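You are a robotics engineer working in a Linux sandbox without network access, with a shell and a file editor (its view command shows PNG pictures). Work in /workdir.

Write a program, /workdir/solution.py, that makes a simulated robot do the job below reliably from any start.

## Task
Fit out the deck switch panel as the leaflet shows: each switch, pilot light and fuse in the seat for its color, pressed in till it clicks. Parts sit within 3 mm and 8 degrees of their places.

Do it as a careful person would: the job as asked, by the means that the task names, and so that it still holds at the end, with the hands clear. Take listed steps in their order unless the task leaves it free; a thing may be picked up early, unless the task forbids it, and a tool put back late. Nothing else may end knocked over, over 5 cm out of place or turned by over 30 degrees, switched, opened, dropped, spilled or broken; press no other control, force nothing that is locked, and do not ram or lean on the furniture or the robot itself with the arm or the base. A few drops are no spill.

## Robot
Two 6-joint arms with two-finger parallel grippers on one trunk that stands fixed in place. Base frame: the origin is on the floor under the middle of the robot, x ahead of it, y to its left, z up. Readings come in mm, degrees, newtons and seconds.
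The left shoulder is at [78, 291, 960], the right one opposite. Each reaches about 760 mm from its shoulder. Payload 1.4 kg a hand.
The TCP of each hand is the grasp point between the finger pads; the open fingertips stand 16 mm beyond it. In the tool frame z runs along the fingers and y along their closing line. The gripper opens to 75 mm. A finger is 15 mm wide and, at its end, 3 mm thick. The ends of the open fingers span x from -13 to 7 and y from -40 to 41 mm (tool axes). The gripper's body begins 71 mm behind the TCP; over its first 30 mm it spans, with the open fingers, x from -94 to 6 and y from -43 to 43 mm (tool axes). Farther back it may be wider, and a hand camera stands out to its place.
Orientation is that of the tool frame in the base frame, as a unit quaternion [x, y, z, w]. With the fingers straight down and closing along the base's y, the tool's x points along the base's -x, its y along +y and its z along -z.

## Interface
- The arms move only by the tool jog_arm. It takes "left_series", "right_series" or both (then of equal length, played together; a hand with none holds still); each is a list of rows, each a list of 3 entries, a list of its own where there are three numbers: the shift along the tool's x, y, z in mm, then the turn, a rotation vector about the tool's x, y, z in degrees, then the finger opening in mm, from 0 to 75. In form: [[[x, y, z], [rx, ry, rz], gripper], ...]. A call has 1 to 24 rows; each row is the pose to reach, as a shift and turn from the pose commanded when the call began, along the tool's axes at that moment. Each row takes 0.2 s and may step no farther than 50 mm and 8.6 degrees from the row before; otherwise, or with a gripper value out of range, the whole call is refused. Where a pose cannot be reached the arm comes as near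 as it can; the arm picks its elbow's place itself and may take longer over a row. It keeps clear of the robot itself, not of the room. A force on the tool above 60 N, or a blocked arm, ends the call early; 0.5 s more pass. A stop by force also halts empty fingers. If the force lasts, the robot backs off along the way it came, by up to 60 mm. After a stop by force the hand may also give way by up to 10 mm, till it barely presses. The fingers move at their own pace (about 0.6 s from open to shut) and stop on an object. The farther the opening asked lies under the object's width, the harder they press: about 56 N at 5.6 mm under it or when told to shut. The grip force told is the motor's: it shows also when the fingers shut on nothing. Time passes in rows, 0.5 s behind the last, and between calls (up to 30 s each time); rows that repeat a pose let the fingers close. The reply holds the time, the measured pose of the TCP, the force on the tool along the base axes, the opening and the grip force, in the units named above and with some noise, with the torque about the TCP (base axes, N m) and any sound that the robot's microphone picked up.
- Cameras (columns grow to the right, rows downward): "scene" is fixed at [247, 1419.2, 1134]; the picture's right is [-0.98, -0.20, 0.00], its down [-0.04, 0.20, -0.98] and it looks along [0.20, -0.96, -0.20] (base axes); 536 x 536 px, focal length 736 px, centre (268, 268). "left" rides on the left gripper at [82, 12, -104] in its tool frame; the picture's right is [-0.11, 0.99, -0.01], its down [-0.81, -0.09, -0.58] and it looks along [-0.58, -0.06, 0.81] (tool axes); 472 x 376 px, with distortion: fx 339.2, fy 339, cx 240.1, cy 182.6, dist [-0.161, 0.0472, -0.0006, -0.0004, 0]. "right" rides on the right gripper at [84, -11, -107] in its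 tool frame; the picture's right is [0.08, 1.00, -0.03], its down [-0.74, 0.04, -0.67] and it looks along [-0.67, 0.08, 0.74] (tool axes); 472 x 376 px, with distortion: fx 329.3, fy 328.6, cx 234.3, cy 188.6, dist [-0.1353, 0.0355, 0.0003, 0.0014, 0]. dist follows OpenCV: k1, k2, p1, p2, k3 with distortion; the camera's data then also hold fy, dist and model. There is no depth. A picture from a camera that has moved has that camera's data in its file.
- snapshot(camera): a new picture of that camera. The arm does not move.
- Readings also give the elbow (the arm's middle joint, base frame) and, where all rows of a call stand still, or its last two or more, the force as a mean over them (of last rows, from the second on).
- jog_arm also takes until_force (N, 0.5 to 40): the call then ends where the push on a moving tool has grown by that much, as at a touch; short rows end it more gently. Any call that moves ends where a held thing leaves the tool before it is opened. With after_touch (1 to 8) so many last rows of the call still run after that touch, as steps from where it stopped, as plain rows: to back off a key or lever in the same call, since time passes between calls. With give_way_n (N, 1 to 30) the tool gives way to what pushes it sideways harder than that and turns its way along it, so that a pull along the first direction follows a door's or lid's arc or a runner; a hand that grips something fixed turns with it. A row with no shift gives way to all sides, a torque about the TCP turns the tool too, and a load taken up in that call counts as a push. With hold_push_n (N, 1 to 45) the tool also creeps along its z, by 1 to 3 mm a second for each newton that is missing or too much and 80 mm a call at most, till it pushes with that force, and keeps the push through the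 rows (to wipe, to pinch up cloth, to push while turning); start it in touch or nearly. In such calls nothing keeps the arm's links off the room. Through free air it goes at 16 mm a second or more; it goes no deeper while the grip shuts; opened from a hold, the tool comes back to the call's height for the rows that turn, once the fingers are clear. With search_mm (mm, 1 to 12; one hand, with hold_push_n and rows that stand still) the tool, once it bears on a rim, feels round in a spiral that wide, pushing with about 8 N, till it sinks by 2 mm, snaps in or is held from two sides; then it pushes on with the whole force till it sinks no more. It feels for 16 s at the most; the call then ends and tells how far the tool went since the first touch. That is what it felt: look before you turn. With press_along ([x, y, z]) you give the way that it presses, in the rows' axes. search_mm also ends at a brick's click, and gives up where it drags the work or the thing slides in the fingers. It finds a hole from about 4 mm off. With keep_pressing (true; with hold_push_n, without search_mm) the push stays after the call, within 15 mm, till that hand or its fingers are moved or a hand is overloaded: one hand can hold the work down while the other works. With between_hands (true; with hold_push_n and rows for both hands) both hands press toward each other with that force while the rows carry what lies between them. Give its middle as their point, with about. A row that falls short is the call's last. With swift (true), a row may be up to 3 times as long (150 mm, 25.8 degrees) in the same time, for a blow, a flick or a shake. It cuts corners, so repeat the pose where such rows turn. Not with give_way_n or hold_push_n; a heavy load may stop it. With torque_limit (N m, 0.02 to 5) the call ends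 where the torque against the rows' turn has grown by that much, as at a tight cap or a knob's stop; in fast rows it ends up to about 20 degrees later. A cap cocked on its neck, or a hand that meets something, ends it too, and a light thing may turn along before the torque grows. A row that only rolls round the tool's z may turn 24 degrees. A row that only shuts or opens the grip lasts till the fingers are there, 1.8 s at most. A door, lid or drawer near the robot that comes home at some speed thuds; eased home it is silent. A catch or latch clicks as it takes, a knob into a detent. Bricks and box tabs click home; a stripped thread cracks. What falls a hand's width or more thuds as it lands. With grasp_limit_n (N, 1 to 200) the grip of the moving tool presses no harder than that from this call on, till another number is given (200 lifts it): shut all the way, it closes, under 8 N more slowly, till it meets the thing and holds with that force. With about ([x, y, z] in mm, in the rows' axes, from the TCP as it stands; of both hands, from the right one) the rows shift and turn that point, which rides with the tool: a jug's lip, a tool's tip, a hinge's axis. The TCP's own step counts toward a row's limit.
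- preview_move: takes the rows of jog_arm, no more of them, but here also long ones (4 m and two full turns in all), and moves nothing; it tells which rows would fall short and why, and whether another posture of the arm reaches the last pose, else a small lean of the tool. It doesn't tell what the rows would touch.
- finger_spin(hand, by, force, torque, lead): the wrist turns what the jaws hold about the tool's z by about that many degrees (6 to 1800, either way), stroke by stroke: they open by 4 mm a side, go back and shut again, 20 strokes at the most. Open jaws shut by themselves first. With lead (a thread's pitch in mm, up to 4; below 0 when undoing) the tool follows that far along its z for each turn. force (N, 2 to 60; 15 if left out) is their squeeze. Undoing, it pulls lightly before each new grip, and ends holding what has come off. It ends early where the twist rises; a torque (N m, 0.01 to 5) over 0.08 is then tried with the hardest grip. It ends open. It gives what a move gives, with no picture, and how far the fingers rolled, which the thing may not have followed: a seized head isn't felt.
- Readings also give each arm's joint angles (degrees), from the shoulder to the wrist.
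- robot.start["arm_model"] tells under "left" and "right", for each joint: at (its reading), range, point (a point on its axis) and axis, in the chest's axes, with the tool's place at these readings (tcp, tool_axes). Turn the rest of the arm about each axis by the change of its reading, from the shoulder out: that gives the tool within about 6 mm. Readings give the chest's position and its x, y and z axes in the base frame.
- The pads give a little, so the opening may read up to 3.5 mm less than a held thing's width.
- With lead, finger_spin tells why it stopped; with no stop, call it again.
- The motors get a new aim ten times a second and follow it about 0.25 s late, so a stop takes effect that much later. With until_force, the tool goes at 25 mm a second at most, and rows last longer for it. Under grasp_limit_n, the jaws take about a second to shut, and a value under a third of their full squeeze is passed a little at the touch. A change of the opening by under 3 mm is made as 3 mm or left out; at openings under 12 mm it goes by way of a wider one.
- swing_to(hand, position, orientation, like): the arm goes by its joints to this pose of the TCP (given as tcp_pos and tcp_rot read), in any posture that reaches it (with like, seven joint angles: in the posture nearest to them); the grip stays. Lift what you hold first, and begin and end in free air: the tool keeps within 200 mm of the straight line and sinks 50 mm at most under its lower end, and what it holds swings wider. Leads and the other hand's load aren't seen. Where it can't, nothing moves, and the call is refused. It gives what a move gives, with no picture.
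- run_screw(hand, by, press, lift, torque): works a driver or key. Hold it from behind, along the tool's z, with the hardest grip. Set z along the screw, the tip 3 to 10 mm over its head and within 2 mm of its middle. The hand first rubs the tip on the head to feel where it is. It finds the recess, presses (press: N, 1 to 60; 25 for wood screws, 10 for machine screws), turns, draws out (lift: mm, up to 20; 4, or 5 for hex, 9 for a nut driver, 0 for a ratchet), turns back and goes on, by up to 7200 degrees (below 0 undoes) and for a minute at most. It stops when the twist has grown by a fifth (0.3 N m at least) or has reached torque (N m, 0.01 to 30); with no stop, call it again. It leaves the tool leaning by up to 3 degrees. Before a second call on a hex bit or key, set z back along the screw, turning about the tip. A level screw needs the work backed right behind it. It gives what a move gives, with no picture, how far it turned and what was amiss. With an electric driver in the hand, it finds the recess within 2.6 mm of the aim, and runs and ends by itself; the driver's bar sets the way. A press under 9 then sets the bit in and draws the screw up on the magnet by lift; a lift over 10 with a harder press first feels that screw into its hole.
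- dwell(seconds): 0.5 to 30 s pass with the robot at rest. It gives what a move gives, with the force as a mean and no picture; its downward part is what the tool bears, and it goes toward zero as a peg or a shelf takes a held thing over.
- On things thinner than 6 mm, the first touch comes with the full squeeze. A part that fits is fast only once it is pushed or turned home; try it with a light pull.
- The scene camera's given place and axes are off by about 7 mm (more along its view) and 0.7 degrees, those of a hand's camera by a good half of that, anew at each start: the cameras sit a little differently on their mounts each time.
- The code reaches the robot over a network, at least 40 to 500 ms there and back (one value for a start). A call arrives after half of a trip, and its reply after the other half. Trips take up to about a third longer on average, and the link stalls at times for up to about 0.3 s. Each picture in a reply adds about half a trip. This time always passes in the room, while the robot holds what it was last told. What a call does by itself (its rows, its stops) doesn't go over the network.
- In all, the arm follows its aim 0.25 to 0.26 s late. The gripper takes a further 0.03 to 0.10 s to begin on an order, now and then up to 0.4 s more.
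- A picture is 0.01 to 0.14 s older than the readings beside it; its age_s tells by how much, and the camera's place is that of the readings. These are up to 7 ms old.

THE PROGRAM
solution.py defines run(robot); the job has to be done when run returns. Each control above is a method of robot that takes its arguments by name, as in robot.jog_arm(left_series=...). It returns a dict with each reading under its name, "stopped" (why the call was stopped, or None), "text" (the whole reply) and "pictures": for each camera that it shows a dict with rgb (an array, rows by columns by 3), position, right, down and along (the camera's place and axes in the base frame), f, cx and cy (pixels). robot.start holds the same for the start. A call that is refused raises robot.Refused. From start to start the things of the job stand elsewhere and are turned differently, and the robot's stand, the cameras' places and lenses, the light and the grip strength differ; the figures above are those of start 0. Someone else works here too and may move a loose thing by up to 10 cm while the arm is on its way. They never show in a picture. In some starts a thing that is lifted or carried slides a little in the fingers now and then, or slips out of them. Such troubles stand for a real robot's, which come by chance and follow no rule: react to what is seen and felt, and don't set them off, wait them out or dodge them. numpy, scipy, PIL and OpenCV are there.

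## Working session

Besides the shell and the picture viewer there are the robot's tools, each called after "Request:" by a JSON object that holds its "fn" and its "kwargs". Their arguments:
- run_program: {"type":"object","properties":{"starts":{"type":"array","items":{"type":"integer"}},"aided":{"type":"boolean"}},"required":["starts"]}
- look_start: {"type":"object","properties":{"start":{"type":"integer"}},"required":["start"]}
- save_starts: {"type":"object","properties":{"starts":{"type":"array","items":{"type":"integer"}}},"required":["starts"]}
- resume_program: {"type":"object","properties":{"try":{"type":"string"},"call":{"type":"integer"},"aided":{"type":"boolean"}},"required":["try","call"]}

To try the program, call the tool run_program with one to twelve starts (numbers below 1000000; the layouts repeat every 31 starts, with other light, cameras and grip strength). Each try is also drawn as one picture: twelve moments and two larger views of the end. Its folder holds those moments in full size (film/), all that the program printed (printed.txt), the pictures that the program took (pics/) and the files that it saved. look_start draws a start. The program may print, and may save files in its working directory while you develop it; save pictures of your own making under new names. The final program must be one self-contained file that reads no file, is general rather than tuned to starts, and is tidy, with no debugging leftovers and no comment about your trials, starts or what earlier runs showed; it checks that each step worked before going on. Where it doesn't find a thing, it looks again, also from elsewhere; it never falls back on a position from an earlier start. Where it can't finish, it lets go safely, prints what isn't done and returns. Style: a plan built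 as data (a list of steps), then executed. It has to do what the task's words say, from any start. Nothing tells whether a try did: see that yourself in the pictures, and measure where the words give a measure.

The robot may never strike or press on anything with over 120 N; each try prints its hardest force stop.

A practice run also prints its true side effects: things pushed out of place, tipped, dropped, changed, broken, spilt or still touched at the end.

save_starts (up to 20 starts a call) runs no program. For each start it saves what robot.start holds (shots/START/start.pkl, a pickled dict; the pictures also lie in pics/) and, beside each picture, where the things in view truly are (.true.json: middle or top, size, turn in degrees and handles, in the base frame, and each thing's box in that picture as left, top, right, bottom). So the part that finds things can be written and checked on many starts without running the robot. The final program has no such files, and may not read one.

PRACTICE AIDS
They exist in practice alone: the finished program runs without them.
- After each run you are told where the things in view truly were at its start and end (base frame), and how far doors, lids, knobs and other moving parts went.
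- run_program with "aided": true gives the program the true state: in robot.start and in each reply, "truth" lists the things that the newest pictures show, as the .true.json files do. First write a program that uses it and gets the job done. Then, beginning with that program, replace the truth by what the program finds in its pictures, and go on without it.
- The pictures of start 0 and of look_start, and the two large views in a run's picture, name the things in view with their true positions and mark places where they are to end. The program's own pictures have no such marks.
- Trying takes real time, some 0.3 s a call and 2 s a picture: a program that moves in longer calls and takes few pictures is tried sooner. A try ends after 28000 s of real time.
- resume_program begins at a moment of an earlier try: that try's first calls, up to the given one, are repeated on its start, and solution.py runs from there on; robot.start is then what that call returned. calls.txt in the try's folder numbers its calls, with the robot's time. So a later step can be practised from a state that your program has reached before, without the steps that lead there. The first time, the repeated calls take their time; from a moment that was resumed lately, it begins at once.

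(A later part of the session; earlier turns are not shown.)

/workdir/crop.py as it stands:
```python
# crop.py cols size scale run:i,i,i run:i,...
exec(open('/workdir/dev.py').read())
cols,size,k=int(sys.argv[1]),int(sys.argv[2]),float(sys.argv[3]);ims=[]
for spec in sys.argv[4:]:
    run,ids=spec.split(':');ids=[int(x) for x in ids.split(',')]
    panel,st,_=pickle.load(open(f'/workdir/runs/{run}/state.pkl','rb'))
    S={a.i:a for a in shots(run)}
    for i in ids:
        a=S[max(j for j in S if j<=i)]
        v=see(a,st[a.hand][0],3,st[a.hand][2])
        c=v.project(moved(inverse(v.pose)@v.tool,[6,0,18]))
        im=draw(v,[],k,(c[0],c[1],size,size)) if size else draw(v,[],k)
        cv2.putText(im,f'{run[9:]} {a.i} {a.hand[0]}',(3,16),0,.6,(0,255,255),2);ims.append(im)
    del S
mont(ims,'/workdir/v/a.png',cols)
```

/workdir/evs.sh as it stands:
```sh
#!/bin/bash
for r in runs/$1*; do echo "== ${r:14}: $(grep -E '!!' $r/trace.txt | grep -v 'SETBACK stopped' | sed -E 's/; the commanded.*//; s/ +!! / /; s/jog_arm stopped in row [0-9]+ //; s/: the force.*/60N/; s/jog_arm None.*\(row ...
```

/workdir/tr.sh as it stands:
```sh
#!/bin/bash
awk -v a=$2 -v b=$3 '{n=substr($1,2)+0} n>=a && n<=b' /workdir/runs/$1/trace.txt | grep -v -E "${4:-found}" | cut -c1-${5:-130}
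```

Request:
{"fn": "run_program", "kwargs": {"starts": [165,166,167,168,169,170,171,172,173,174,175,176]}}

```text
start 165: the program ran to its end; ended at 1729 s after 916 calls; force stops 0; side effects: none; picture: runs/041_start165/film.png
truly, at the start (base frame, mm): rocker switch middle [533.0, 271.0, 750.0], turned -121.0 degrees; pilot light middle [382.0, -357.0, 752.0], turned -65.0 degrees; fuse middle [532.0, -242.0, 756.0], turned -102.0 degrees; rocker switch middle [458.0, 357.0, 750.0], turned -72.0 degrees; pilot light middle [331.0, -347.0, 752.0], turned 55.0 degrees; fuse middle [504.0, -382.0, 756.0], turned -101.0 degrees; rocker switch middle [595.0, 398.0, 750.0], turned -130.0 degrees; pilot light middle [359.0, -207.0, 752.0], turned -176.0 degrees; fuse middle [481.0, -231.0, 756.0], turned 79.0 degrees; rocker switch middle [410.0, 189.0, 750.0], turned -115.0 degrees; pilot light middle [345.0, -277.0, 752.0], turned 99.0 degrees; fuse middle [453.0, -371.0, 756.0], turned -101.0 degrees; rocker switch middle [627.0, 197.0, 750.0], turned -98.0 degrees; pilot light middle [397.0, -287.0, 752.0], turned -175.0 degrees; fuse middle [467.0, -301.0, 756.0], turned 79.0 degrees; rocker switch middle [632.0, 259.0, 750.0], turned -100.0 degrees
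truly, at the end (base frame, mm): rocker switch middle [547.0, 80.0, 776.0], turned -96.0 degrees; pilot light middle [586.0, 31.0, 778.0], turned -8.0 degrees; fuse middle [633.0, 115.0, 787.0], turned -96.0 degrees; rocker switch middle [552.0, 125.0, 776.0], turned -96.0 degrees; pilot light middle [576.0, -58.0, 778.0], turned 84.0 degrees; fuse middle [629.0, 71.0, 787.0], turned -96.0 degrees; rocker switch middle [533.0, -54.0, 776.0], turned -96.0 degrees; pilot light middle [596.0, 120.0, 778.0], turned -126.0 degrees; fuse middle [624.0, 26.0, 787.0], turned 84.0 degrees; rocker switch middle [537.0, -9.0, 776.0], turned -96.0 degrees; pilot light middle [581.0, -14.0, 778.0], turned 122.0 degrees; fuse middle [619.0, -17.0, 787.0], turned -96.0 degrees; rocker switch middle [542.0, 35.0, 776.0], turned -96.0 degrees; pilot light middle [591.0, 75.0, 778.0], turned -127.0 degrees; fuse middle [614.0, -62.0, 786.0], turned 84.0 degrees; rocker switch middle [528.0, -98.0, 776.0], turned -96.0 degrees
real 1785 s cpu 82

start 166: the program ran to its end; ended at 1689 s after 922 calls; force stops 1, the hardest at 60 N; side effects: none; picture: runs/041_start166/film.png
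truly, at the start (base frame, mm): rocker switch middle [463.0, 353.0, 751.0], turned -108.0 degrees; pilot light middle [455.0, -223.0, 753.0], turned -164.0 degrees; fuse middle [647.0, -197.0, 757.0], turned -60.0 degrees; rocker switch middle [439.0, 459.0, 751.0], turned -126.0 degrees; pilot light middle [491.0, -286.0, 753.0], turned -12.0 degrees; fuse middle [683.0, -260.0, 757.0], turned 120.0 degrees; rocker switch middle [523.0, 299.0, 751.0], turned 73.0 degrees; pilot light middle [501.0, -196.0, 753.0], turned 27.0 degrees; fuse middle [600.0, -223.0, 757.0], turned 116.0 degrees; rocker switch middle [352.0, 280.0, 751.0], turned -80.0 degrees; pilot light middle [574.0, -322.0, 753.0], turned -111.0 degrees; fuse middle [564.0, -160.0, 757.0], turned -60.0 degrees; rocker switch middle [441.0, 261.0, 751.0], turned -50.0 degrees; pilot light middle [537.0, -259.0, 753.0], turned 93.0 degrees; fuse middle [610.0, -134.0, 757.0], turned -60.0 degrees; rocker switch middle [626.0, 434.0, 751.0], turned 117.0 degrees
truly, at the end (base frame, mm): rocker switch middle [511.0, 202.0, 777.0], turned -89.0 degrees; pilot light middle [556.0, 203.0, 778.0], turned -118.0 degrees; fuse middle [595.0, 204.0, 787.0], turned -89.0 degrees; rocker switch middle [512.0, 157.0, 777.0], turned -89.0 degrees; pilot light middle [556.0, 157.0, 778.0], turned 33.0 degrees; fuse middle [595.0, 158.0, 787.0], turned 91.0 degrees; rocker switch middle [512.0, 111.0, 777.0], turned 91.0 degrees; pilot light middle [557.0, 112.0, 778.0], turned 47.0 degrees; fuse middle [596.0, 112.0, 788.0], turned 91.0 degrees; rocker switch middle [513.0, 66.0, 777.0], turned -89.0 degrees; pilot light middle [559.0, -25.0, 778.0], turned -69.0 degrees; fuse middle [596.0, 67.0, 788.0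], turned -89.0 degrees; rocker switch middle [514.0, 20.0, 777.0], turned -89.0 degrees; pilot light middle [558.0, 21.0, 778.0], turned 123.0 degrees; fuse middle [597.0, 22.0, 787.0], turned -89.0 degrees; rocker switch middle [514.0, -25.0, 777.0], turned 91.0 degrees
real 1766 s cpu 64

start 167: the program ran to its end; ended at 1880 s after 997 calls; force stops 1, the hardest at 60 N; side effects: none; picture: runs/041_start167/film.png
truly, at the start (base frame, mm): rocker switch middle [532.0, 456.0, 761.0], turned -44.0 degrees; pilot light middle [520.0, -205.0, 763.0], turned 133.0 degrees; fuse middle [601.0, -210.0, 768.0], turned 86.0 degrees; pilot light middle [467.0, -119.0, 763.0], turned -168.0 degrees; fuse middle [666.0, -134.0, 768.0], turned -94.0 degrees; rocker switch middle [460.0, 364.0, 761.0], turned -121.0 degrees; pilot light middle [526.0, -124.0, 763.0], turned 146.0 degrees; fuse middle [655.0, -296.0, 768.0], turned -94.0 degrees; rocker switch middle [328.0, 336.0, 761.0], turned -75.0 degrees; pilot light middle [515.0, -285.0, 763.0], turned -73.0 degrees; fuse middle [607.0, -130.0, 768.0], turned -94.0 degrees; rocker switch middle [390.0, 217.0, 761.0], turned -43.0 degrees; pilot light middle [461.0, -200.0, 763.0], turned -133.0 degrees; fuse middle [661.0, -215.0, 768.0], turned 86.0 degrees; rocker switch middle [603.0, 482.0, 761.0], turned -88.0 degrees; pilot light middle [455.0, -281.0, 763.0], turned -161.0 degrees
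truly, at the end (base frame, mm): rocker switch middle [494.0, 197.0, 790.0], turned -83.0 degrees; pilot light middle [549.0, 153.0, 792.0], turned 143.0 degrees; fuse middle [581.0, 258.0, 802.0], turned 97.0 degrees; rocker switch middle [488.0, 248.0, 790.0], turned -83.0 degrees; pilot light middle [543.0, 203.0, 792.0], turned -131.0 degrees; fuse middle [586.0, 208.0, 802.0], turned -83.0 degrees; rocker switch middle [500.0, 147.0, 790.0], turned -83.0 degrees; pilot light middle [538.0, 254.0, 792.0], turned 175.0 degrees; fuse middle [592.0, 158.0, 802.0], turned -83.0 degrees; rocker switch middle [506.0, 97.0, 790.0], turned -83.0 degrees; pilot light middle [567.0, 2.0, 792.0], turned -36.0 degrees; fuse middle [598.0, 108.0, 802.0], turned -83.0 degrees; rocker switch middle [512.0, 46.0, 790.0], turned -83.0 degrees; pilot light middle [561.0, 52.0, 792.0], turned -123.0 degrees; fuse middle [610.0, 7.0, 802.0], turned 97.0 degrees; rocker switch middle [518.0, -4.0, 790.0], turned -83.0 degrees
real 1915 s cpu 82

start 168: the program ran to its end; ended at 1788 s after 1013 calls; force stops 0; side effects: none; picture: runs/041_start168/film.png
truly, at the start (base frame, mm): rocker switch middle [668.0, 433.0, 758.0], turned -76.0 degrees; pilot light middle [422.0, -305.0, 760.0], turned 160.0 degrees; fuse middle [608.0, -221.0, 765.0], turned 92.0 degrees; rocker switch middle [346.0, 436.0, 758.0], turned -104.0 degrees; pilot light middle [478.0, -303.0, 760.0], turned -159.0 degrees; fuse middle [555.0, -300.0, 765.0], turned -88.0 degrees; rocker switch middle [483.0, 490.0, 758.0], turned -123.0 degrees; pilot light middle [416.0, -152.0, 760.0], turned -82.0 degrees; fuse middle [549.0, -147.0, 765.0], turned -88.0 degrees; rocker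 switch middle [541.0, 418.0, 758.0], turned -93.0 degrees; pilot light middle [475.0, -227.0, 760.0], turned 108.0 degrees; fuse middle [605.0, -145.0, 765.0], turned -84.0 degrees; rocker switch middle [376.0, 351.0, 758.0], turned -58.0 degrees; pilot light middle [419.0, -229.0, 760.0], turned 108.0 degrees; fuse middle [552.0, -224.0, 765.0], turned 92.0 degrees; rocker switch middle [513.0, 345.0, 758.0], turned -122.0 degrees
truly, at the end (base frame, mm): rocker switch middle [514.0, 194.0, 786.0], turned -86.0 degrees; pilot light middle [564.0, 150.0, 787.0], turned -157.0 degrees; fuse middle [598.0, 249.0, 797.0], turned 94.0 degrees; rocker switch middle [511.0, 242.0, 786.0], turned -86.0 degrees; pilot light middle [571.0, 54.0, 787.0], turned -115.0 degrees; fuse middle [602.0, 200.0, 797.0], turned -86.0 degrees; rocker switch middle [525.0, 51.0, 786.0], turned -86.0 degrees; pilot light middle [558.0, 245.0, 787.0], turned -33.0 degrees; fuse middle [605.0, 153.0, 797.0], turned -86.0 degrees; rocker switch middle [521.0, 98.0, 786.0], turned -86.0 degrees; pilot light middle [575.0, 6.0, 787.0], turned 119.0 degrees; fuse middle [609.0, 105.0, 797.0], turned -86.0 degrees; rocker switch middle [518.0, 146.0, 786.0], turned -86.0 degrees; pilot light middle [561.0, 197.0, 787.0], turned 165.0 degrees; fuse middle [612.0, 57.0, 797.0], turned 94.0 degrees; rocker switch middle [528.0, 3.0, 786.0], turned -86.0 degrees
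real 1876 s cpu 102

start 169: the program ran to its end; ended at 1712 s after 946 calls; force stops 0; side effects: none; picture: runs/041_start169/film.png
truly, at the start (base frame, mm): rocker switch middle [591.0, 492.0, 753.0], turned 62.0 degrees; pilot light middle [473.0, -216.0, 756.0], turned -177.0 degrees; fuse middle [552.0, -219.0, 760.0], turned -93.0 degrees; rocker switch middle [318.0, 370.0, 753.0], turned -114.0 degrees; pilot light middle [476.0, -136.0, 756.0], turned -123.0 degrees; fuse middle [610.0, -222.0, 760.0], turned 87.0 degrees; rocker switch middle [521.0, 401.0, 753.0], turned 103.0 degrees; pilot light middle [414.0, -213.0, 756.0], turned -161.0 degrees; fuse middle [607.0, -301.0, 760.0], turned -93.0 degrees; rocker switch middle [374.0, 286.0, 753.0], turned -123.0 degrees; fuse middle [556.0, -140.0, 760.0], turned -89.0 degrees; rocker switch middle [376.0, 425.0, 753.0], turned -83.0 degrees; pilot light middle [418.0, -133.0, 756.0], turned -81.0 degrees; fuse middle [614.0, -143.0, 760.0], turned 84.0 degrees; rocker switch middle [592.0, 374.0, 753.0], turned -94.0 degrees; pilot light middle [469.0, -295.0, 756.0], turned -107.0 degrees
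truly, at the end (base frame, mm): rocker switch middle [496.0, 180.0, 782.0], turned 93.0 degrees; pilot light middle [548.0, 134.0, 784.0], turned -154.0 degrees; fuse middle [584.0, 236.0, 794.0], turned -86.0 degrees; rocker switch middle [493.0, 230.0, 782.0], turned -86.0 degrees; pilot light middle [554.0, 34.0, 784.0], turned -93.0 degrees; fuse middle [587.0, 186.0, 794.0], turned 94.0 degrees; rocker switch middle [505.0, 31.0, 782.0], turned 94.0 degrees; pilot light middle [542.0, 233.0, 784.0], turned -102.0 degrees; fuse middle [590.0, 136.0, 794.0], turned -86.0 degrees; rocker switch middle [502.0, 81.0, 782.0], turned -86.0 degrees; pilot light middle [551.0, 84.0, 784.0], turned 101.0 degrees; fuse middle [593.0, 86.0, 794.0], turned -86.0 degrees; rocker switch middle [499.0, 131.0, 782.0], turned -86.0 degrees; pilot light middle [545.0, 183.0, 784.0], turned -38.0 degrees; fuse middle [599.0, -13.0, 794.0], turned 94.0 degrees; rocker switch middle [508.0, -19.0, 782.0], turned -86.0 degrees
real 1759 s cpu 65

start 170: the program ran to its end; ended at 1615 s after 915 calls; force stops 0; side effects: none; picture: runs/041_start170/film.png
truly, at the start (base frame, mm): rocker switch middle [559.0, 298.0, 765.0], turned 98.0 degrees; pilot light middle [436.0, -208.0, 767.0], turned 127.0 degrees; fuse middle [549.0, -266.0, 771.0], turned 59.0 degrees; rocker switch middle [469.0, 279.0, 765.0], turned 127.0 degrees; pilot light middle [403.0, -273.0, 767.0], turned -156.0 degrees; fuse middle [597.0, -291.0, 771.0], turned 63.0 degrees; rocker switch middle [565.0, 218.0, 765.0], turned -66.0 degrees; pilot light middle [484.0, -233.0, 767.0], turned 117.0 degrees; fuse middle [564.0, -356.0, 771.0], turned -117.0 degrees; rocker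 switch middle [613.0, 443.0, 765.0], turned 91.0 degrees; pilot light middle [369.0, -338.0, 767.0], turned -93.0 degrees; fuse middle [516.0, -331.0, 771.0], turned 63.0 degrees; rocker switch middle [649.0, 309.0, 765.0], turned 73.0 degrees; pilot light middle [451.0, -298.0, 767.0], turned 69.0 degrees; fuse middle [482.0, -396.0, 771.0], turned 60.0 degrees; rocker switch middle [483.0, 458.0, 765.0], turned -131.0 degrees
truly, at the end (base frame, mm): rocker switch middle [550.0, 134.0, 791.0], turned 86.0 degrees; pilot light middle [595.0, 130.0, 793.0], turned 156.0 degrees; fuse middle [634.0, 127.0, 802.0], turned 86.0 degrees; rocker switch middle [546.0, 88.0, 791.0], turned 86.0 degrees; pilot light middle [591.0, 84.0, 793.0], turned -114.0 degrees; fuse middle [630.0, 81.0, 802.0], turned 86.0 degrees; rocker switch middle [543.0, 42.0, 791.0], turned -94.0 degrees; pilot light middle [588.0, 39.0, 793.0], turned 137.0 degrees; fuse middle [627.0, 35.0, 802.0], turned -94.0 degrees; rocker switch middle [539.0, -4.0, 791.0], turned 86.0 degrees; pilot light middle [584.0, -7.0, 793.0], turned -77.0 degrees; fuse middle [623.0, -10.0, 802.0], turned 86.0 degrees; rocker switch middle [536.0, -50.0, 791.0], turned 86.0 degrees; pilot light middle [581.0, -53.0, 793.0], turned 102.0 degrees; fuse middle [620.0, -56.0, 802.0], turned 86.0 degrees; rocker switch middle [532.0, -95.0, 791.0], turned -94.0 degrees
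real 1723 s cpu 65

start 171: the program ran to its end; ended at 1681 s after 930 calls; force stops 0; side effects: none; picture: runs/041_start171/film.png
truly, at the start (base frame, mm): rocker switch middle [583.0, 462.0, 762.0], turned -153.0 degrees; pilot light middle [379.0, -384.0, 764.0], turned 174.0 degrees; fuse middle [516.0, -387.0, 768.0], turned -88.0 degrees; rocker switch middle [525.0, 371.0, 762.0], turned 122.0 degrees; pilot light middle [381.0, -305.0, 764.0], turned 71.0 degrees; fuse middle [578.0, -232.0, 768.0], turned -88.0 degrees; rocker switch middle [492.0, 282.0, 762.0], turned 88.0 degrees; pilot light middle [437.0, -385.0, 764.0], turned 64.0 degrees; fuse middle [518.0, -309.0, 768.0], turned -92.0 degrees; rocker switch middle [597.0, 358.0, 762.0], turned -130.0 degrees; pilot light middle [441.0, -228.0, 764.0], turned 6.0 degrees; fuse middle [575.0, -310.0, 768.0], turned -92.0 degrees; rocker switch middle [420.0, 460.0, 762.0], turned -121.0 degrees; pilot light middle [439.0, -307.0, 764.0], turned 160.0 degrees; fuse middle [520.0, -230.0, 768.0], turned 88.0 degrees; rocker switch middle [598.0, 303.0, 762.0], turned -102.0 degrees
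truly, at the end (base frame, mm): fuse middle [628.0, 145.0, 801.0], turned -96.0 degrees; pilot light middle [566.0, -47.0, 792.0], turned 96.0 degrees; fuse middle [623.0, 97.0, 801.0], turned -96.0 degrees; rocker switch middle [528.0, 57.0, 790.0], turned 84.0 degrees; pilot light middle [576.0, 52.0, 792.0], turned 108.0 degrees; fuse middle [618.0, 47.0, 801.0], turned -96.0 degrees; rocker switch middle [512.0, -90.0, 790.0], turned -96.0 degrees; pilot light middle [560.0, -96.0, 792.0], turned 8.0 degrees; fuse middle [613.0, -2.0, 801.0], turned -96.0 degrees; rocker switch middle [518.0, -41.0, 790.0], turned -96.0 degrees; pilot light middle [581.0, 101.0, 792.0], turned -168.0 degrees; fuse middle [607.0, -51.0, 801.0], turned 84.0 degrees; rocker switch middle [523.0, 8.0, 790.0], turned -96.0 degrees; pilot light middle [571.0, 3.0, 792.0], turned -76.0 degrees; fuse middle [602.0, -100.0, 801.0], turned -96.0 degrees; parts block middle [479.0, -308.0, 754.0], turned -92.0 degrees
real 1757 s cpu 70

start 172: the program ran to its end; ended at 1645 s after 944 calls; force stops 1, the hardest at 60 N; side effects: none; picture: runs/041_start172/film.png
truly, at the start (base frame, mm): rocker switch middle [461.0, 361.0, 755.0], turned 83.0 degrees; pilot light middle [489.0, -291.0, 757.0], turned 98.0 degrees; fuse middle [523.0, -198.0, 761.0], turned 115.0 degrees; rocker switch middle [448.0, 455.0, 755.0], turned -127.0 degrees; pilot light middle [472.0, -376.0, 757.0], turned 77.0 degrees; fuse middle [570.0, -176.0, 761.0], turned 115.0 degrees; rocker switch middle [493.0, 258.0, 755.0], turned -107.0 degrees; pilot light middle [442.0, -312.0, 757.0], turned 143.0 degrees; fuse middle [599.0, -240.0, 761.0], turned 115.0 degrees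; rocker switch middle [613.0, 336.0, 755.0], turned 49.0 degrees; pilot light middle [518.0, -354.0, 757.0], turned -155.0 degrees; fuse middle [553.0, -261.0, 761.0], turned 111.0 degrees; rocker switch middle [571.0, 407.0, 755.0], turned -116.0 degrees; pilot light middle [460.0, -227.0, 757.0], turned 69.0 degrees; fuse middle [582.0, -325.0, 761.0], turned 116.0 degrees; rocker switch middle [372.0, 411.0, 755.0], turned -76.0 degrees
truly, at the end (base frame, mm): rocker switch middle [510.0, 179.0, 780.0], turned 91.0 degrees; pilot light middle [555.0, 92.0, 781.0], turned 145.0 degrees; fuse middle [591.0, 181.0, 790.0], turned 91.0 degrees; rocker switch middle [511.0, 135.0, 780.0], turned -89.0 degrees; pilot light middle [557.0, 4.0, 781.0], turned 123.0 degrees; fuse middle [591.0, 137.0, 790.0], turned 91.0 degrees; rocker switch middle [512.0, 91.0, 780.0], turned -89.0 degrees; pilot light middle [553.0, 180.0, 781.0], turned -172.0 degrees; fuse middle [592.0, 93.0, 790.0], turned 91.0 degrees; rocker switch middle [512.0, -40.0, 790.0], turned 91.0 degrees; pilot light middle [558.0, -40.0, 781.0], turned -123.0 degrees; fuse middle [593.0, 49.0, 790.0], turned 91.0 degrees; rocker switch middle [514.0, 4.0, 780.0], turned -89.0 degrees; pilot light middle [554.0, 136.0, 781.0], turned 101.0 degrees; fuse middle [594.0, 5.0, 790.0], turned 91.0 degrees; rocker switch middle [513.0, 48.0, 780.0], turned -89.0 degrees
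not done: red switch in seat 6
real 1702 s cpu 65

start 173: the program ran to its end; ended at 1830 s after 930 calls; force stops 0; side effects: none; picture: runs/041_start173/film.png
truly, at the start (base frame, mm): rocker switch middle [473.0, 264.0, 761.0], turned -83.0 degrees; pilot light middle [382.0, -242.0, 763.0], turned 39.0 degrees; fuse middle [500.0, -402.0, 768.0], turned -94.0 degrees; rocker switch middle [504.0, 434.0, 761.0], turned -116.0 degrees; pilot light middle [370.0, -392.0, 763.0], turned -130.0 degrees; fuse middle [511.0, -252.0, 768.0], turned -94.0 degrees; rocker switch middle [538.0, 376.0, 761.0], turned 101.0 degrees; pilot light middle [376.0, -317.0, 763.0], turned 121.0 degrees; fuse middle [505.0, -327.0, 768.0], turned -96.0 degrees; rocker switch middle [629.0, 418.0, 761.0], turned 65.0 degrees; pilot light middle [436.0, -246.0, 763.0], turned -25.0 degrees; fuse middle [560.0, -331.0, 768.0], turned -94.0 degrees; rocker switch middle [565.0, 295.0, 761.0], turned 77.0 degrees; pilot light middle [425.0, -396.0, 763.0], turned -163.0 degrees; fuse middle [554.0, -406.0, 768.0], turned -94.0 degrees; rocker switch middle [375.0, 211.0, 761.0], turned 58.0 degrees
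truly, at the end (base frame, mm): rocker switch middle [542.0, 162.0, 788.0], turned -94.0 degrees; pilot light middle [588.0, 159.0, 790.0], turned 80.0 degrees; fuse middle [628.0, 157.0, 799.0], turned -94.0 degrees; rocker switch middle [539.0, 115.0, 788.0], turned -93.0 degrees; pilot light middle [576.0, -29.0, 790.0], turned -77.0 degrees; fuse middle [625.0, 109.0, 799.0], turned -94.0 degrees; rocker switch middle [536.0, 68.0, 788.0], turned 87.0 degrees; pilot light middle [582.0, 65.0, 790.0], turned 179.0 degrees; fuse middle [622.0, 63.0, 799.0], turned -94.0 degrees; rocker switch middle [527.0, -73.0, 788.0], turned 87.0 degrees; pilot light middle [573.0, -76.0, 790.0], turned -13.0 degrees; fuse middle [619.0, 15.0, 799.0], turned -94.0 degrees; rocker switch middle [530.0, -26.0, 788.0], turned 86.0 degrees; pilot light middle [585.0, 112.0, 790.0], turned -111.0 degrees; fuse middle [616.0, -31.0, 799.0], turned -94.0 degrees; rocker switch middle [533.0, 21.0, 788.0], turned 87.0 degrees
real 1839 s cpu 67

start 174: the program ran to its end; ended at 2476 s after 1146 calls; force stops 2, the hardest at 60 N; side effects: none; picture: runs/041_start174/film.png
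truly, at the start (base frame, mm): rocker switch middle [699.0, 345.0, 754.0], turned 120.0 degrees; pilot light middle [417.0, -336.0, 757.0], turned -165.0 degrees; fuse middle [615.0, -345.0, 761.0], turned 109.0 degrees; rocker switch middle [406.0, 255.0, 754.0], turned -49.0 degrees; pilot light middle [444.0, -247.0, 757.0], turned 144.0 degrees; fuse middle [563.0, -363.0, 761.0], turned -71.0 degrees; rocker switch middle [691.0, 238.0, 754.0], turned 60.0 degrees; pilot light middle [442.0, -406.0, 757.0], turned -54.0 degrees; fuse middle [590.0, -275.0, 761.0], turned -71.0 degrees; rocker switch middle [523.0, 252.0, 754.0], turned 122.0 degrees; pilot light middle [493.0, -388.0, 757.0], turned 102.0 degrees; fuse middle [514.0, -223.0, 761.0], turned -71.0 degrees; rocker switch middle [417.0, 429.0, 754.0], turned 108.0 degrees; pilot light middle [393.0, -265.0, 757.0], turned 136.0 degrees; fuse middle [539.0, -293.0, 761.0], turned 109.0 degrees; rocker switch middle [610.0, 366.0, 754.0], turned -116.0 degrees
truly, at the end (base frame, mm): rocker switch middle [539.0, 113.0, 781.0], turned 87.0 degrees; pilot light middle [587.0, 157.0, 783.0], turned -121.0 degrees; fuse middle [627.0, 155.0, 792.0], turned 87.0 degrees; rocker switch middle [542.0, 160.0, 781.0], turned -93.0 degrees; pilot light middle [577.0, -29.0, 783.0], turned 167.0 degrees; fuse middle [624.0, 108.0, 792.0], turned -93.0 degrees; rocker switch middle [531.0, -27.0, 781.0], turned 87.0 degrees; pilot light middle [582.0, 64.0, 783.0], turned 9.0 degrees; fuse middle [622.0, 61.0, 792.0], turned -93.0 degrees; rocker switch middle [534.0, 20.0, 781.0], turned 87.0 degrees; pilot light middle [574.0, -76.0, 783.0], turned 144.0 degrees; fuse middle [619.0, 16.0, 792.0],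 turned -93.0 degrees; rocker switch middle [537.0, 67.0, 781.0], turned 87.0 degrees; pilot light middle [585.0, 111.0, 783.0], turned 177.0 degrees; fuse middle [614.0, -78.0, 792.0], turned 87.0 degrees; rocker switch middle [529.0, -73.0, 781.0], turned -93.0 degrees
real 2406 s cpu 190

start 175: the program ran to its end; ended at 1594 s after 887 calls; force stops 0; side effects: none; picture: runs/041_start175/film.png
truly, at the start (base frame, mm): rocker switch middle [386.0, 331.0, 764.0], turned -82.0 degrees; pilot light middle [465.0, -282.0, 766.0], turned -165.0 degrees; fuse middle [538.0, -281.0, 771.0], turned 91.0 degrees; rocker switch middle [519.0, 520.0, 764.0], turned -100.0 degrees; pilot light middle [409.0, -210.0, 766.0], turned 171.0 degrees; fuse middle [536.0, -207.0, 771.0], turned -89.0 degrees; rocker switch middle [594.0, 443.0, 764.0], turned -59.0 degrees; pilot light middle [408.0, -137.0, 766.0], turned 63.0 degrees; fuse middle [588.0, -133.0, 771.0], turned -89.0 degrees; rocker switch middle [566.0, 377.0, 764.0], turned 84.0 degrees; pilot light middle [461.0, -136.0, 766.0], turned 119.0 degrees; fuse middle [534.0, -134.0, 771.0], turned 89.0 degrees; rocker switch middle [436.0, 493.0, 764.0], turned -140.0 degrees; pilot light middle [411.0, -284.0, 766.0], turned 115.0 degrees; fuse middle [590.0, -206.0, 771.0], turned -89.0 degrees; rocker switch middle [479.0, 400.0, 764.0], turned 106.0 degrees
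truly, at the end (base frame, mm): rocker switch middle [516.0, 224.0, 791.0], turned -87.0 degrees; pilot light middle [565.0, 135.0, 792.0], turned -119.0 degrees; fuse middle [600.0, 228.0, 802.0], turned 93.0 degrees; rocker switch middle [518.0, 178.0, 791.0], turned -87.0 degrees; pilot light middle [563.0, 180.0, 792.0], turned -142.0 degrees; fuse middle [602.0, 182.0, 802.0], turned -87.0 degrees; rocker switch middle [520.0, 133.0, 791.0], turned -87.0 degrees; pilot light middle [561.0, 226.0, 792.0], turned 85.0 degrees; fuse middle [604.0, 137.0, 802.0], turned -87.0 degrees; rocker switch middle [526.0, -5.0, 791.0], turned 93.0 degrees; pilot light middle [567.0, 89.0, 792.0], turned 127.0 degrees; fuse middle [606.0, 91.0, 801.0], turned 93.0 degrees; rocker switch middle [524.0, 41.0, 791.0], turned 93.0 degrees; pilot light middle [569.0, 43.0, 792.0], turned 147.0 degrees; fuse middle [610.0, -1.0, 801.0], turned -87.0 degrees; rocker switch middle [522.0, 87.0, 791.0], turned 93.0 degrees
real 1650 s cpu 63

start 176: the program ran to its end; ended at 1577 s after 876 calls; force stops 0; side effects: none; picture: runs/041_start176/film.png
truly, at the start (base frame, mm): rocker switch middle [478.0, 243.0, 764.0], turned 89.0 degrees; pilot light middle [395.0, -366.0, 766.0], turned 155.0 degrees; fuse middle [585.0, -382.0, 771.0], turned -95.0 degrees; rocker switch middle [580.0, 395.0, 764.0], turned 114.0 degrees; pilot light middle [451.0, -371.0, 766.0], turned -119.0 degrees; fuse middle [529.0, -377.0, 771.0], turned 85.0 degrees; rocker switch middle [574.0, 275.0, 764.0], turned -84.0 degrees; pilot light middle [464.0, -216.0, 766.0], turned -36.0 degrees; fuse middle [535.0, -300.0, 771.0], turned 85.0 degrees; rocker switch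 middle [651.0, 331.0, 764.0], turned 81.0 degrees; pilot light middle [401.0, -289.0, 766.0], turned 70.0 degrees; fuse middle [542.0, -223.0, 771.0], turned 85.0 degrees; rocker switch middle [463.0, 315.0, 764.0], turned -89.0 degrees; pilot light middle [458.0, -294.0, 766.0], turned -172.0 degrees; fuse middle [592.0, -305.0, 771.0], turned 85.0 degrees; rocker switch middle [388.0, 348.0, 764.0], turned 114.0 degrees
truly, at the end (base frame, mm): rocker switch middle [523.0, 157.0, 792.0], turned 85.0 degrees; pilot light middle [561.0, 55.0, 794.0], turned -150.0 degrees; fuse middle [612.0, 148.0, 803.0], turned -95.0 degrees; rocker switch middle [518.0, 108.0, 792.0], turned 84.0 degrees; pilot light middle [552.0, -41.0, 794.0], turned -81.0 degrees; fuse middle [607.0, 100.0, 803.0], turned 85.0 degrees; rocker switch middle [504.0, -37.0, 792.0], turned -95.0 degrees; pilot light middle [570.0, 152.0, 794.0], turned 2.0 degrees; fuse middle [602.0, 51.0, 803.0], turned 85.0 degrees; rocker switch middle [500.0, -85.0, 792.0], turned 85.0 degrees; pilot light middle [556.0, 7.0, 794.0], turned 94.0 degrees; fuse middle [598.0, 3.0, 804.0], turned 85.0 degrees; rocker switch middle [514.0, 60.0, 792.0], turned -95.0 degrees; pilot light middle [566.0, 104.0, 794.0], turned -133.0 degrees; fuse middle [593.0, -45.0, 803.0], turned 85.0 degrees; rocker switch middle [509.0, 11.0, 792.0], turned 84.0 degrees
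real 1670 s cpu 67
```

```bash
cd /workdir; ./evs.sh 041 60 14; tail -42 runs/041_start172/trace.txt | cut -c1-170
```

```text
== 165: #398 (right hand): the held thing left the tool|#741 the part is not where it was|
== 166: #204 (left hand)60N|#667 RIM|
== 167: #146 SLID 14.7 [0.63, 1.24, 1.27, 1.37, 1.41, 1.66]|#490 (right hand)60N|#935 (left hand): the held thing left the tool|
== 168: #776 RIM|
== 169: #160 RIM|
== 170: 
== 171: 
== 172: #465 (right hand)60N|#881 (left hand): the arm was blocked|#942 NO ROUTE red switch 6 []|#942 NO ROUTE red switch 6 []|#942 NO ROUTE red switch 6 []|
== 173: #382 RIM|
== 174: #510 (left hand)60N|#613 (right hand)60N|
== 175: 
== 176: 
#902    panel 0.00 0 0.0 0.0 0.0 | 0.0 0.0 -0.0
#902    part 1.32 -0.0 0.4 1.3 | 0.1 -0.2 -0.2
#902   at part 4 0.7 0.3 -1.4 | -0.5 0.5 0.3
#903   shut -0.1 0.3 -0.4 | 0.1 0.0 0.0 22.1
#905    push 3 (0.0, 3) -1.9 0.6 8.5 | -0.6 -0.4 -0.2 [-1.7 -2.1  6. ] False
#906    stroke 16 (0.0, 15) -2.1 0.5 8.1 | -0.6 -0.4 -0.2 [-3.1 -2.8  7.2] False
#907    stroke 22 (0.0, 21) -2.1 0.5 8.1 | -0.7 -0.3 -0.2 [-2.3 -2.1  5.8] False
#908    stroke 28 (0.0, 26) -2.1 0.6 8.3 | -0.7 -0.2 -0.2 [-2.4 -1.9  3.8] False
#909    stroke 33 (0.0, 31) -2.1 1.0 8.6 | -0.6 -0.2 -0.3 [-1.6 -1.2  6.5] False
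#910    stroke 37 (0.0, 35) -2.1 0.6 8.1 | -0.6 -0.3 -0.3 [-4.6 -1.7  4.5] False
#911    stroke 41 (0.0, 39) -1.7 1.4 8.7 | -0.6 -0.1 -0.3 [ 1.1 -0.9  8.2] False
#912    stroke 45 (0.0, 42) -1.6 1.0 8.5 | -0.6 -0.3 -0.3 [0.1 0.8 7.6] False
#913    stroke 49 (0.05, 42) -1.6 1.0 8.4 | -0.6 -0.3 -0.3 [-1.5 -0.4  5.3] False
#914    push 0 (0.0, 0) -1.1 1.5 10.3 | -0.6 -0.3 -0.2 [ 0.8 -0.2  0.3] False
#917 red switch 6 [512.3 -40.  793.3] [ 0.  0. 90.] r w18 lean22 seat6 c5
#921    wide 0.00 0.00 0
#921    panel 0.00 0 0.0 0.0 0.0 | 0.0 0.0 -0.0
#921    part 1.35 -0.0 0.6 -0.8 | -0.1 -0.3 0.8
#923    wide 0.00 0.00 0
#923    panel 0.00 0 0.0 0.0 0.0 | 0.0 0.0 -0.0
#923    part 1.26 -0.0 -0.4 -0.1 | -0.0 -0.2 -0.7
#925    wide 0.00 0.00 0
#925    panel 0.00 0 0.0 0.0 0.0 | 0.0 0.0 -0.0
#925    part 1.28 0.1 0.1 1.4 | -0.0 -0.4 -0.7
#927    wide 0.00 0.00 0
#927    panel 0.00 0 0.0 0.0 0.0 | 0.0 0.0 -0.0
#927    part 1.29 -0.0 -0.0 0.6 | 0.0 -0.3 0.0
#927   at part 1 0.7 0.2 -0.4 | 0.1 0.4 0.3
#928   shut 0.3 0.2 0.3 | 0.0 -0.0 -0.0 17.4
#930    push 3 (0.0, 3) -0.2 1.0 8.3 | -0.1 -0.4 -0.2 [-3.5 -1.7  4.6] False
#931    stroke 16 (0.0, 15) -0.5 1.2 8.1 | -0.0 -0.4 -0.2 [ 0.  -0.7  8.3] False
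#932    stroke 22 (0.0, 21) -0.3 0.9 8.2 | -0.2 -0.4 -0.1 [-3.8 -1.6  6. ] False
#933    stroke 28 (0.0, 26) -0.6 1.4 8.0 | -0.0 -0.3 -0.1 [-3.8 -2.2  5.4] False
#934    stroke 33 (0.0, 31) -0.6 1.6 8.3 | 0.0 -0.3 -0.1 [-2.  -0.1  7.2] False
#935    stroke 37 (0.0, 35) -0.6 1.6 8.1 | 0.0 -0.3 -0.1 [-2.7 -1.7  6.8] False
#936    stroke 41 (0.0, 39) -0.8 1.6 8.2 | 0.0 -0.2 -0.1 [-4.1 -1.3  4.5] False
#937    stroke 45 (0.0, 42) -0.6 1.7 8.4 | 0.0 -0.2 -0.1 [-0.9  0.1  4.3] False
#938    stroke 49 (0.05, 42) -0.6 1.6 8.2 | -0.0 -0.2 -0.1 [-1.3 -0.5  7. ] False
#939    push 0 (0.0, 0) -0.5 1.7 9.9 | -0.0 -0.2 -0.1 [-2.  -0.9 -0.3] False
#942 !! NO ROUTE red switch 6 []
#942 !! NO ROUTE red switch 6 []
#942 !! NO ROUTE red switch 6 []
```

```bash
cd /workdir && ./tr.sh 041_start172 815 903 'xxxx' 150; python crop.py 4 170 1.9 041_start172:860,863,868,870,891,893,897,902,904,921,923,927
```

```text
#815 white switch 5 [568.  407.9 759.8] [-0.  0. 90.] l w18 lean24 seat5 c5
#819    part 1.72 -0.2 -1.4 -0.7 | 0.0 0.1 0.8
#821    part 1.75 0.1 -0.2 -0.4 | 0.0 0.1 0.0
#823    part 1.70 0.2 -0.2 0.2 | -0.0 0.1 -0.0
#826    part 1.73 0.4 0.1 0.4 | 0.0 0.1 -0.0
#826   at part 2 -0.0 0.1 -0.1 | 0.1 -0.4 -0.0
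#827   shut 0.6 -0.1 0.1 | -0.0 -0.2 -0.1 17.6
#830    held 1.90 w 17.4 -0.6 0.2 0.1 | 0.1 1.1 0.1
#835    held 1.76 w 17.4 -0.7 -0.0 0.2 | -0.5 0.9 0.0
#835    panel 0.98 54 0.5 0.2 -0.3 | 0.0 0.0 0.0
#837    held 1.65 w 17.4 -0.8 -0.0 0.2 | -0.5 1.0 -0.0
#837    panel 1.00 38 0.3 -0.1 -0.5 | 0.0 0.0 0.0
#840   hover 0 3 -0.1 -0.1 20.0 | 0.0 0.1 -0.5
#841    down 0.0 0.1 8.4 | -0.2 -0.1 0.1 [-0.3  0.5  0.7]
#842    push 3 (0.0, 3) -0.3 0.5 1.8 | 0.0 0.1 0.1 [ 0.6 -0.1  2.4] False
#843    push 3 (0.0, 3) -0.2 0.3 1.8 | -0.0 0.1 0.1 [ 0.9 -0.9  2.7] False
#844    stroke 16 (0.0, 16) -0.1 0.3 1.5 | -0.0 0.0 0.0 [ 0.5 -0.5  6.7] False
#845    stroke 22 (0.0, 22) -0.3 -0.2 0.3 | -0.2 -0.0 -0.2 [ 0.1 -0.2  3. ] True
#846    push 0 (0.0, 0) 0.0 -0.5 1.1 | -0.3 -0.1 -0.1 [-1.9  1.9  0. ] True
#849 red switch 6 [609.9 336.8 759.6] [-0.  0. 90.] l w18 lean30 seat6 c6
#853    part 1.85 -0.3 -1.4 -0.6 | -0.0 0.1 0.4
#855    part 1.82 0.4 -0.1 -0.1 | 0.0 0.1 0.0
#857    part 1.85 -0.4 -0.3 -0.1 | 0.1 0.1 -0.1
#859    part 1.85 0.2 -0.5 0.7 | 0.1 0.0 -0.0
#859   at part 1 -0.5 0.2 -1.1 | -0.4 -0.4 0.0
#860   shut -2.0 -0.3 -1.0 | -0.1 0.4 -0.0 21.8
#863    held 1.95 w 21.8 1.3 -1.2 2.3 | 0.5 0.7 0.2
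#868    held 1.82 w 21.8 1.6 0.0 2.4 | -0.1 1.1 0.2
#868    panel 0.90 20 0.4 -0.2 0.3 | -0.0 0.0 0.0
#870    held 1.78 w 21.8 1.5 0.0 2.5 | -0.1 1.1 0.2
#870    wide 0.00 1.00 8
#870    panel 0.00 0 0.4 -0.2 0.3 | -0.0 0.0 0.0
#870   hover 0 0 -0.1 -0.0 20.6 | 0.1 0.2 -0.1
#871    down -1.7 1.1 10.1 | 0.1 0.4 -0.1 [-0.3  0.3  2. ]
#872    push 3 (0.0, 3) -2.9 1.5 7.7 | 0.0 0.2 -0.2 [-1.8  1.1  5.8] False
#873    push 3 (0.0, 3) -2.9 1.5 7.7 | 0.0 0.2 -0.1 [-1.9 -0.2  5.3] False
#874    stroke 16 (0.0, 18) -3.0 1.5 7.2 | 0.0 0.2 -0.2 [-1.6  0.3  8.7] False
#875    stroke 22 (0.0, 25) -2.9 1.6 7.3 | -0.0 0.0 -0.1 [-1.7  0.5  7.1] False
#876    stroke 28 (0.0, 32) -2.6 1.6 6.9 | -0.0 -0.0 -0.0 [-1.4 -0.3  8.4] False
#877    stroke 33 (0.0, 38) -2.8 1.9 6.6 | 0.0 -0.0 -0.0 [-4.1  3.1  6.1] False
#878    stroke 37 (0.0, 42) -2.8 1.7 6.6 | 0.0 0.0 -0.0 [-3.7  1.3  7.8] False
#879    stroke 41 (0.05, 44) -3.0 1.8 6.3 | -0.0 -0.0 -0.0 [-2.9  0.6  7.7] False
#880    stroke 45 (0.15, 41) -2.9 2.0 6.4 | 0.0 -0.3 -0.0 [-3.5  2.7  5.5] False
#881 !! jog_arm stopped in row 11 (left hand): the arm was blocked; the commanded pose is now the measured one []
#883    push 0 (0.0, 0) -2.2 1.7 11.7 | -0.1 -0.5 0.0 [-1.5  2.9 -1. ] False
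#886 !! SETBACK stopped in row 11 (left hand): the arm was blocked; the commanded pose is now the measured one
#886 red switch 6 [512.3 -40.  792.9] [ 0.  0. 90.] r w18 lean22 seat6 c5
#893    wide 0.00 0.00 0
#893    panel 0.00 0 0.0 0.0 0.0 | 0.0 0.0 -0.0
#893    part 1.33 -0.0 0.3 -0.9 | 0.0 0.1 0.9
#895    wide 0.00 0.00 0
#895    panel 0.00 0 0.0 0.0 0.0 | 0.0 0.0 -0.0
#895    part 1.24 -0.0 -0.1 0.4 | -0.1 -0.1 -1.0
#897    wide 0.00 0.00 0
#897    panel 0.00 0 0.0 0.0 0.0 | 0.0 0.0 -0.0
#897    part 1.34 0.1 -0.2 0.8 | -0.2 -1.0 -0.6
#902    wide 0.00 0.00 0
#902    panel 0.00 0 0.0 0.0 0.0 | 0.0 0.0 -0.0
#902    part 1.32 -0.0 0.4 1.3 | 0.1 -0.2 -0.2
#902   at part 4 0.7 0.3 -1.4 | -0.5 0.5 0.3
#903   shut -0.1 0.3 -0.4 | 0.1 0.0 0.0 22.1
```

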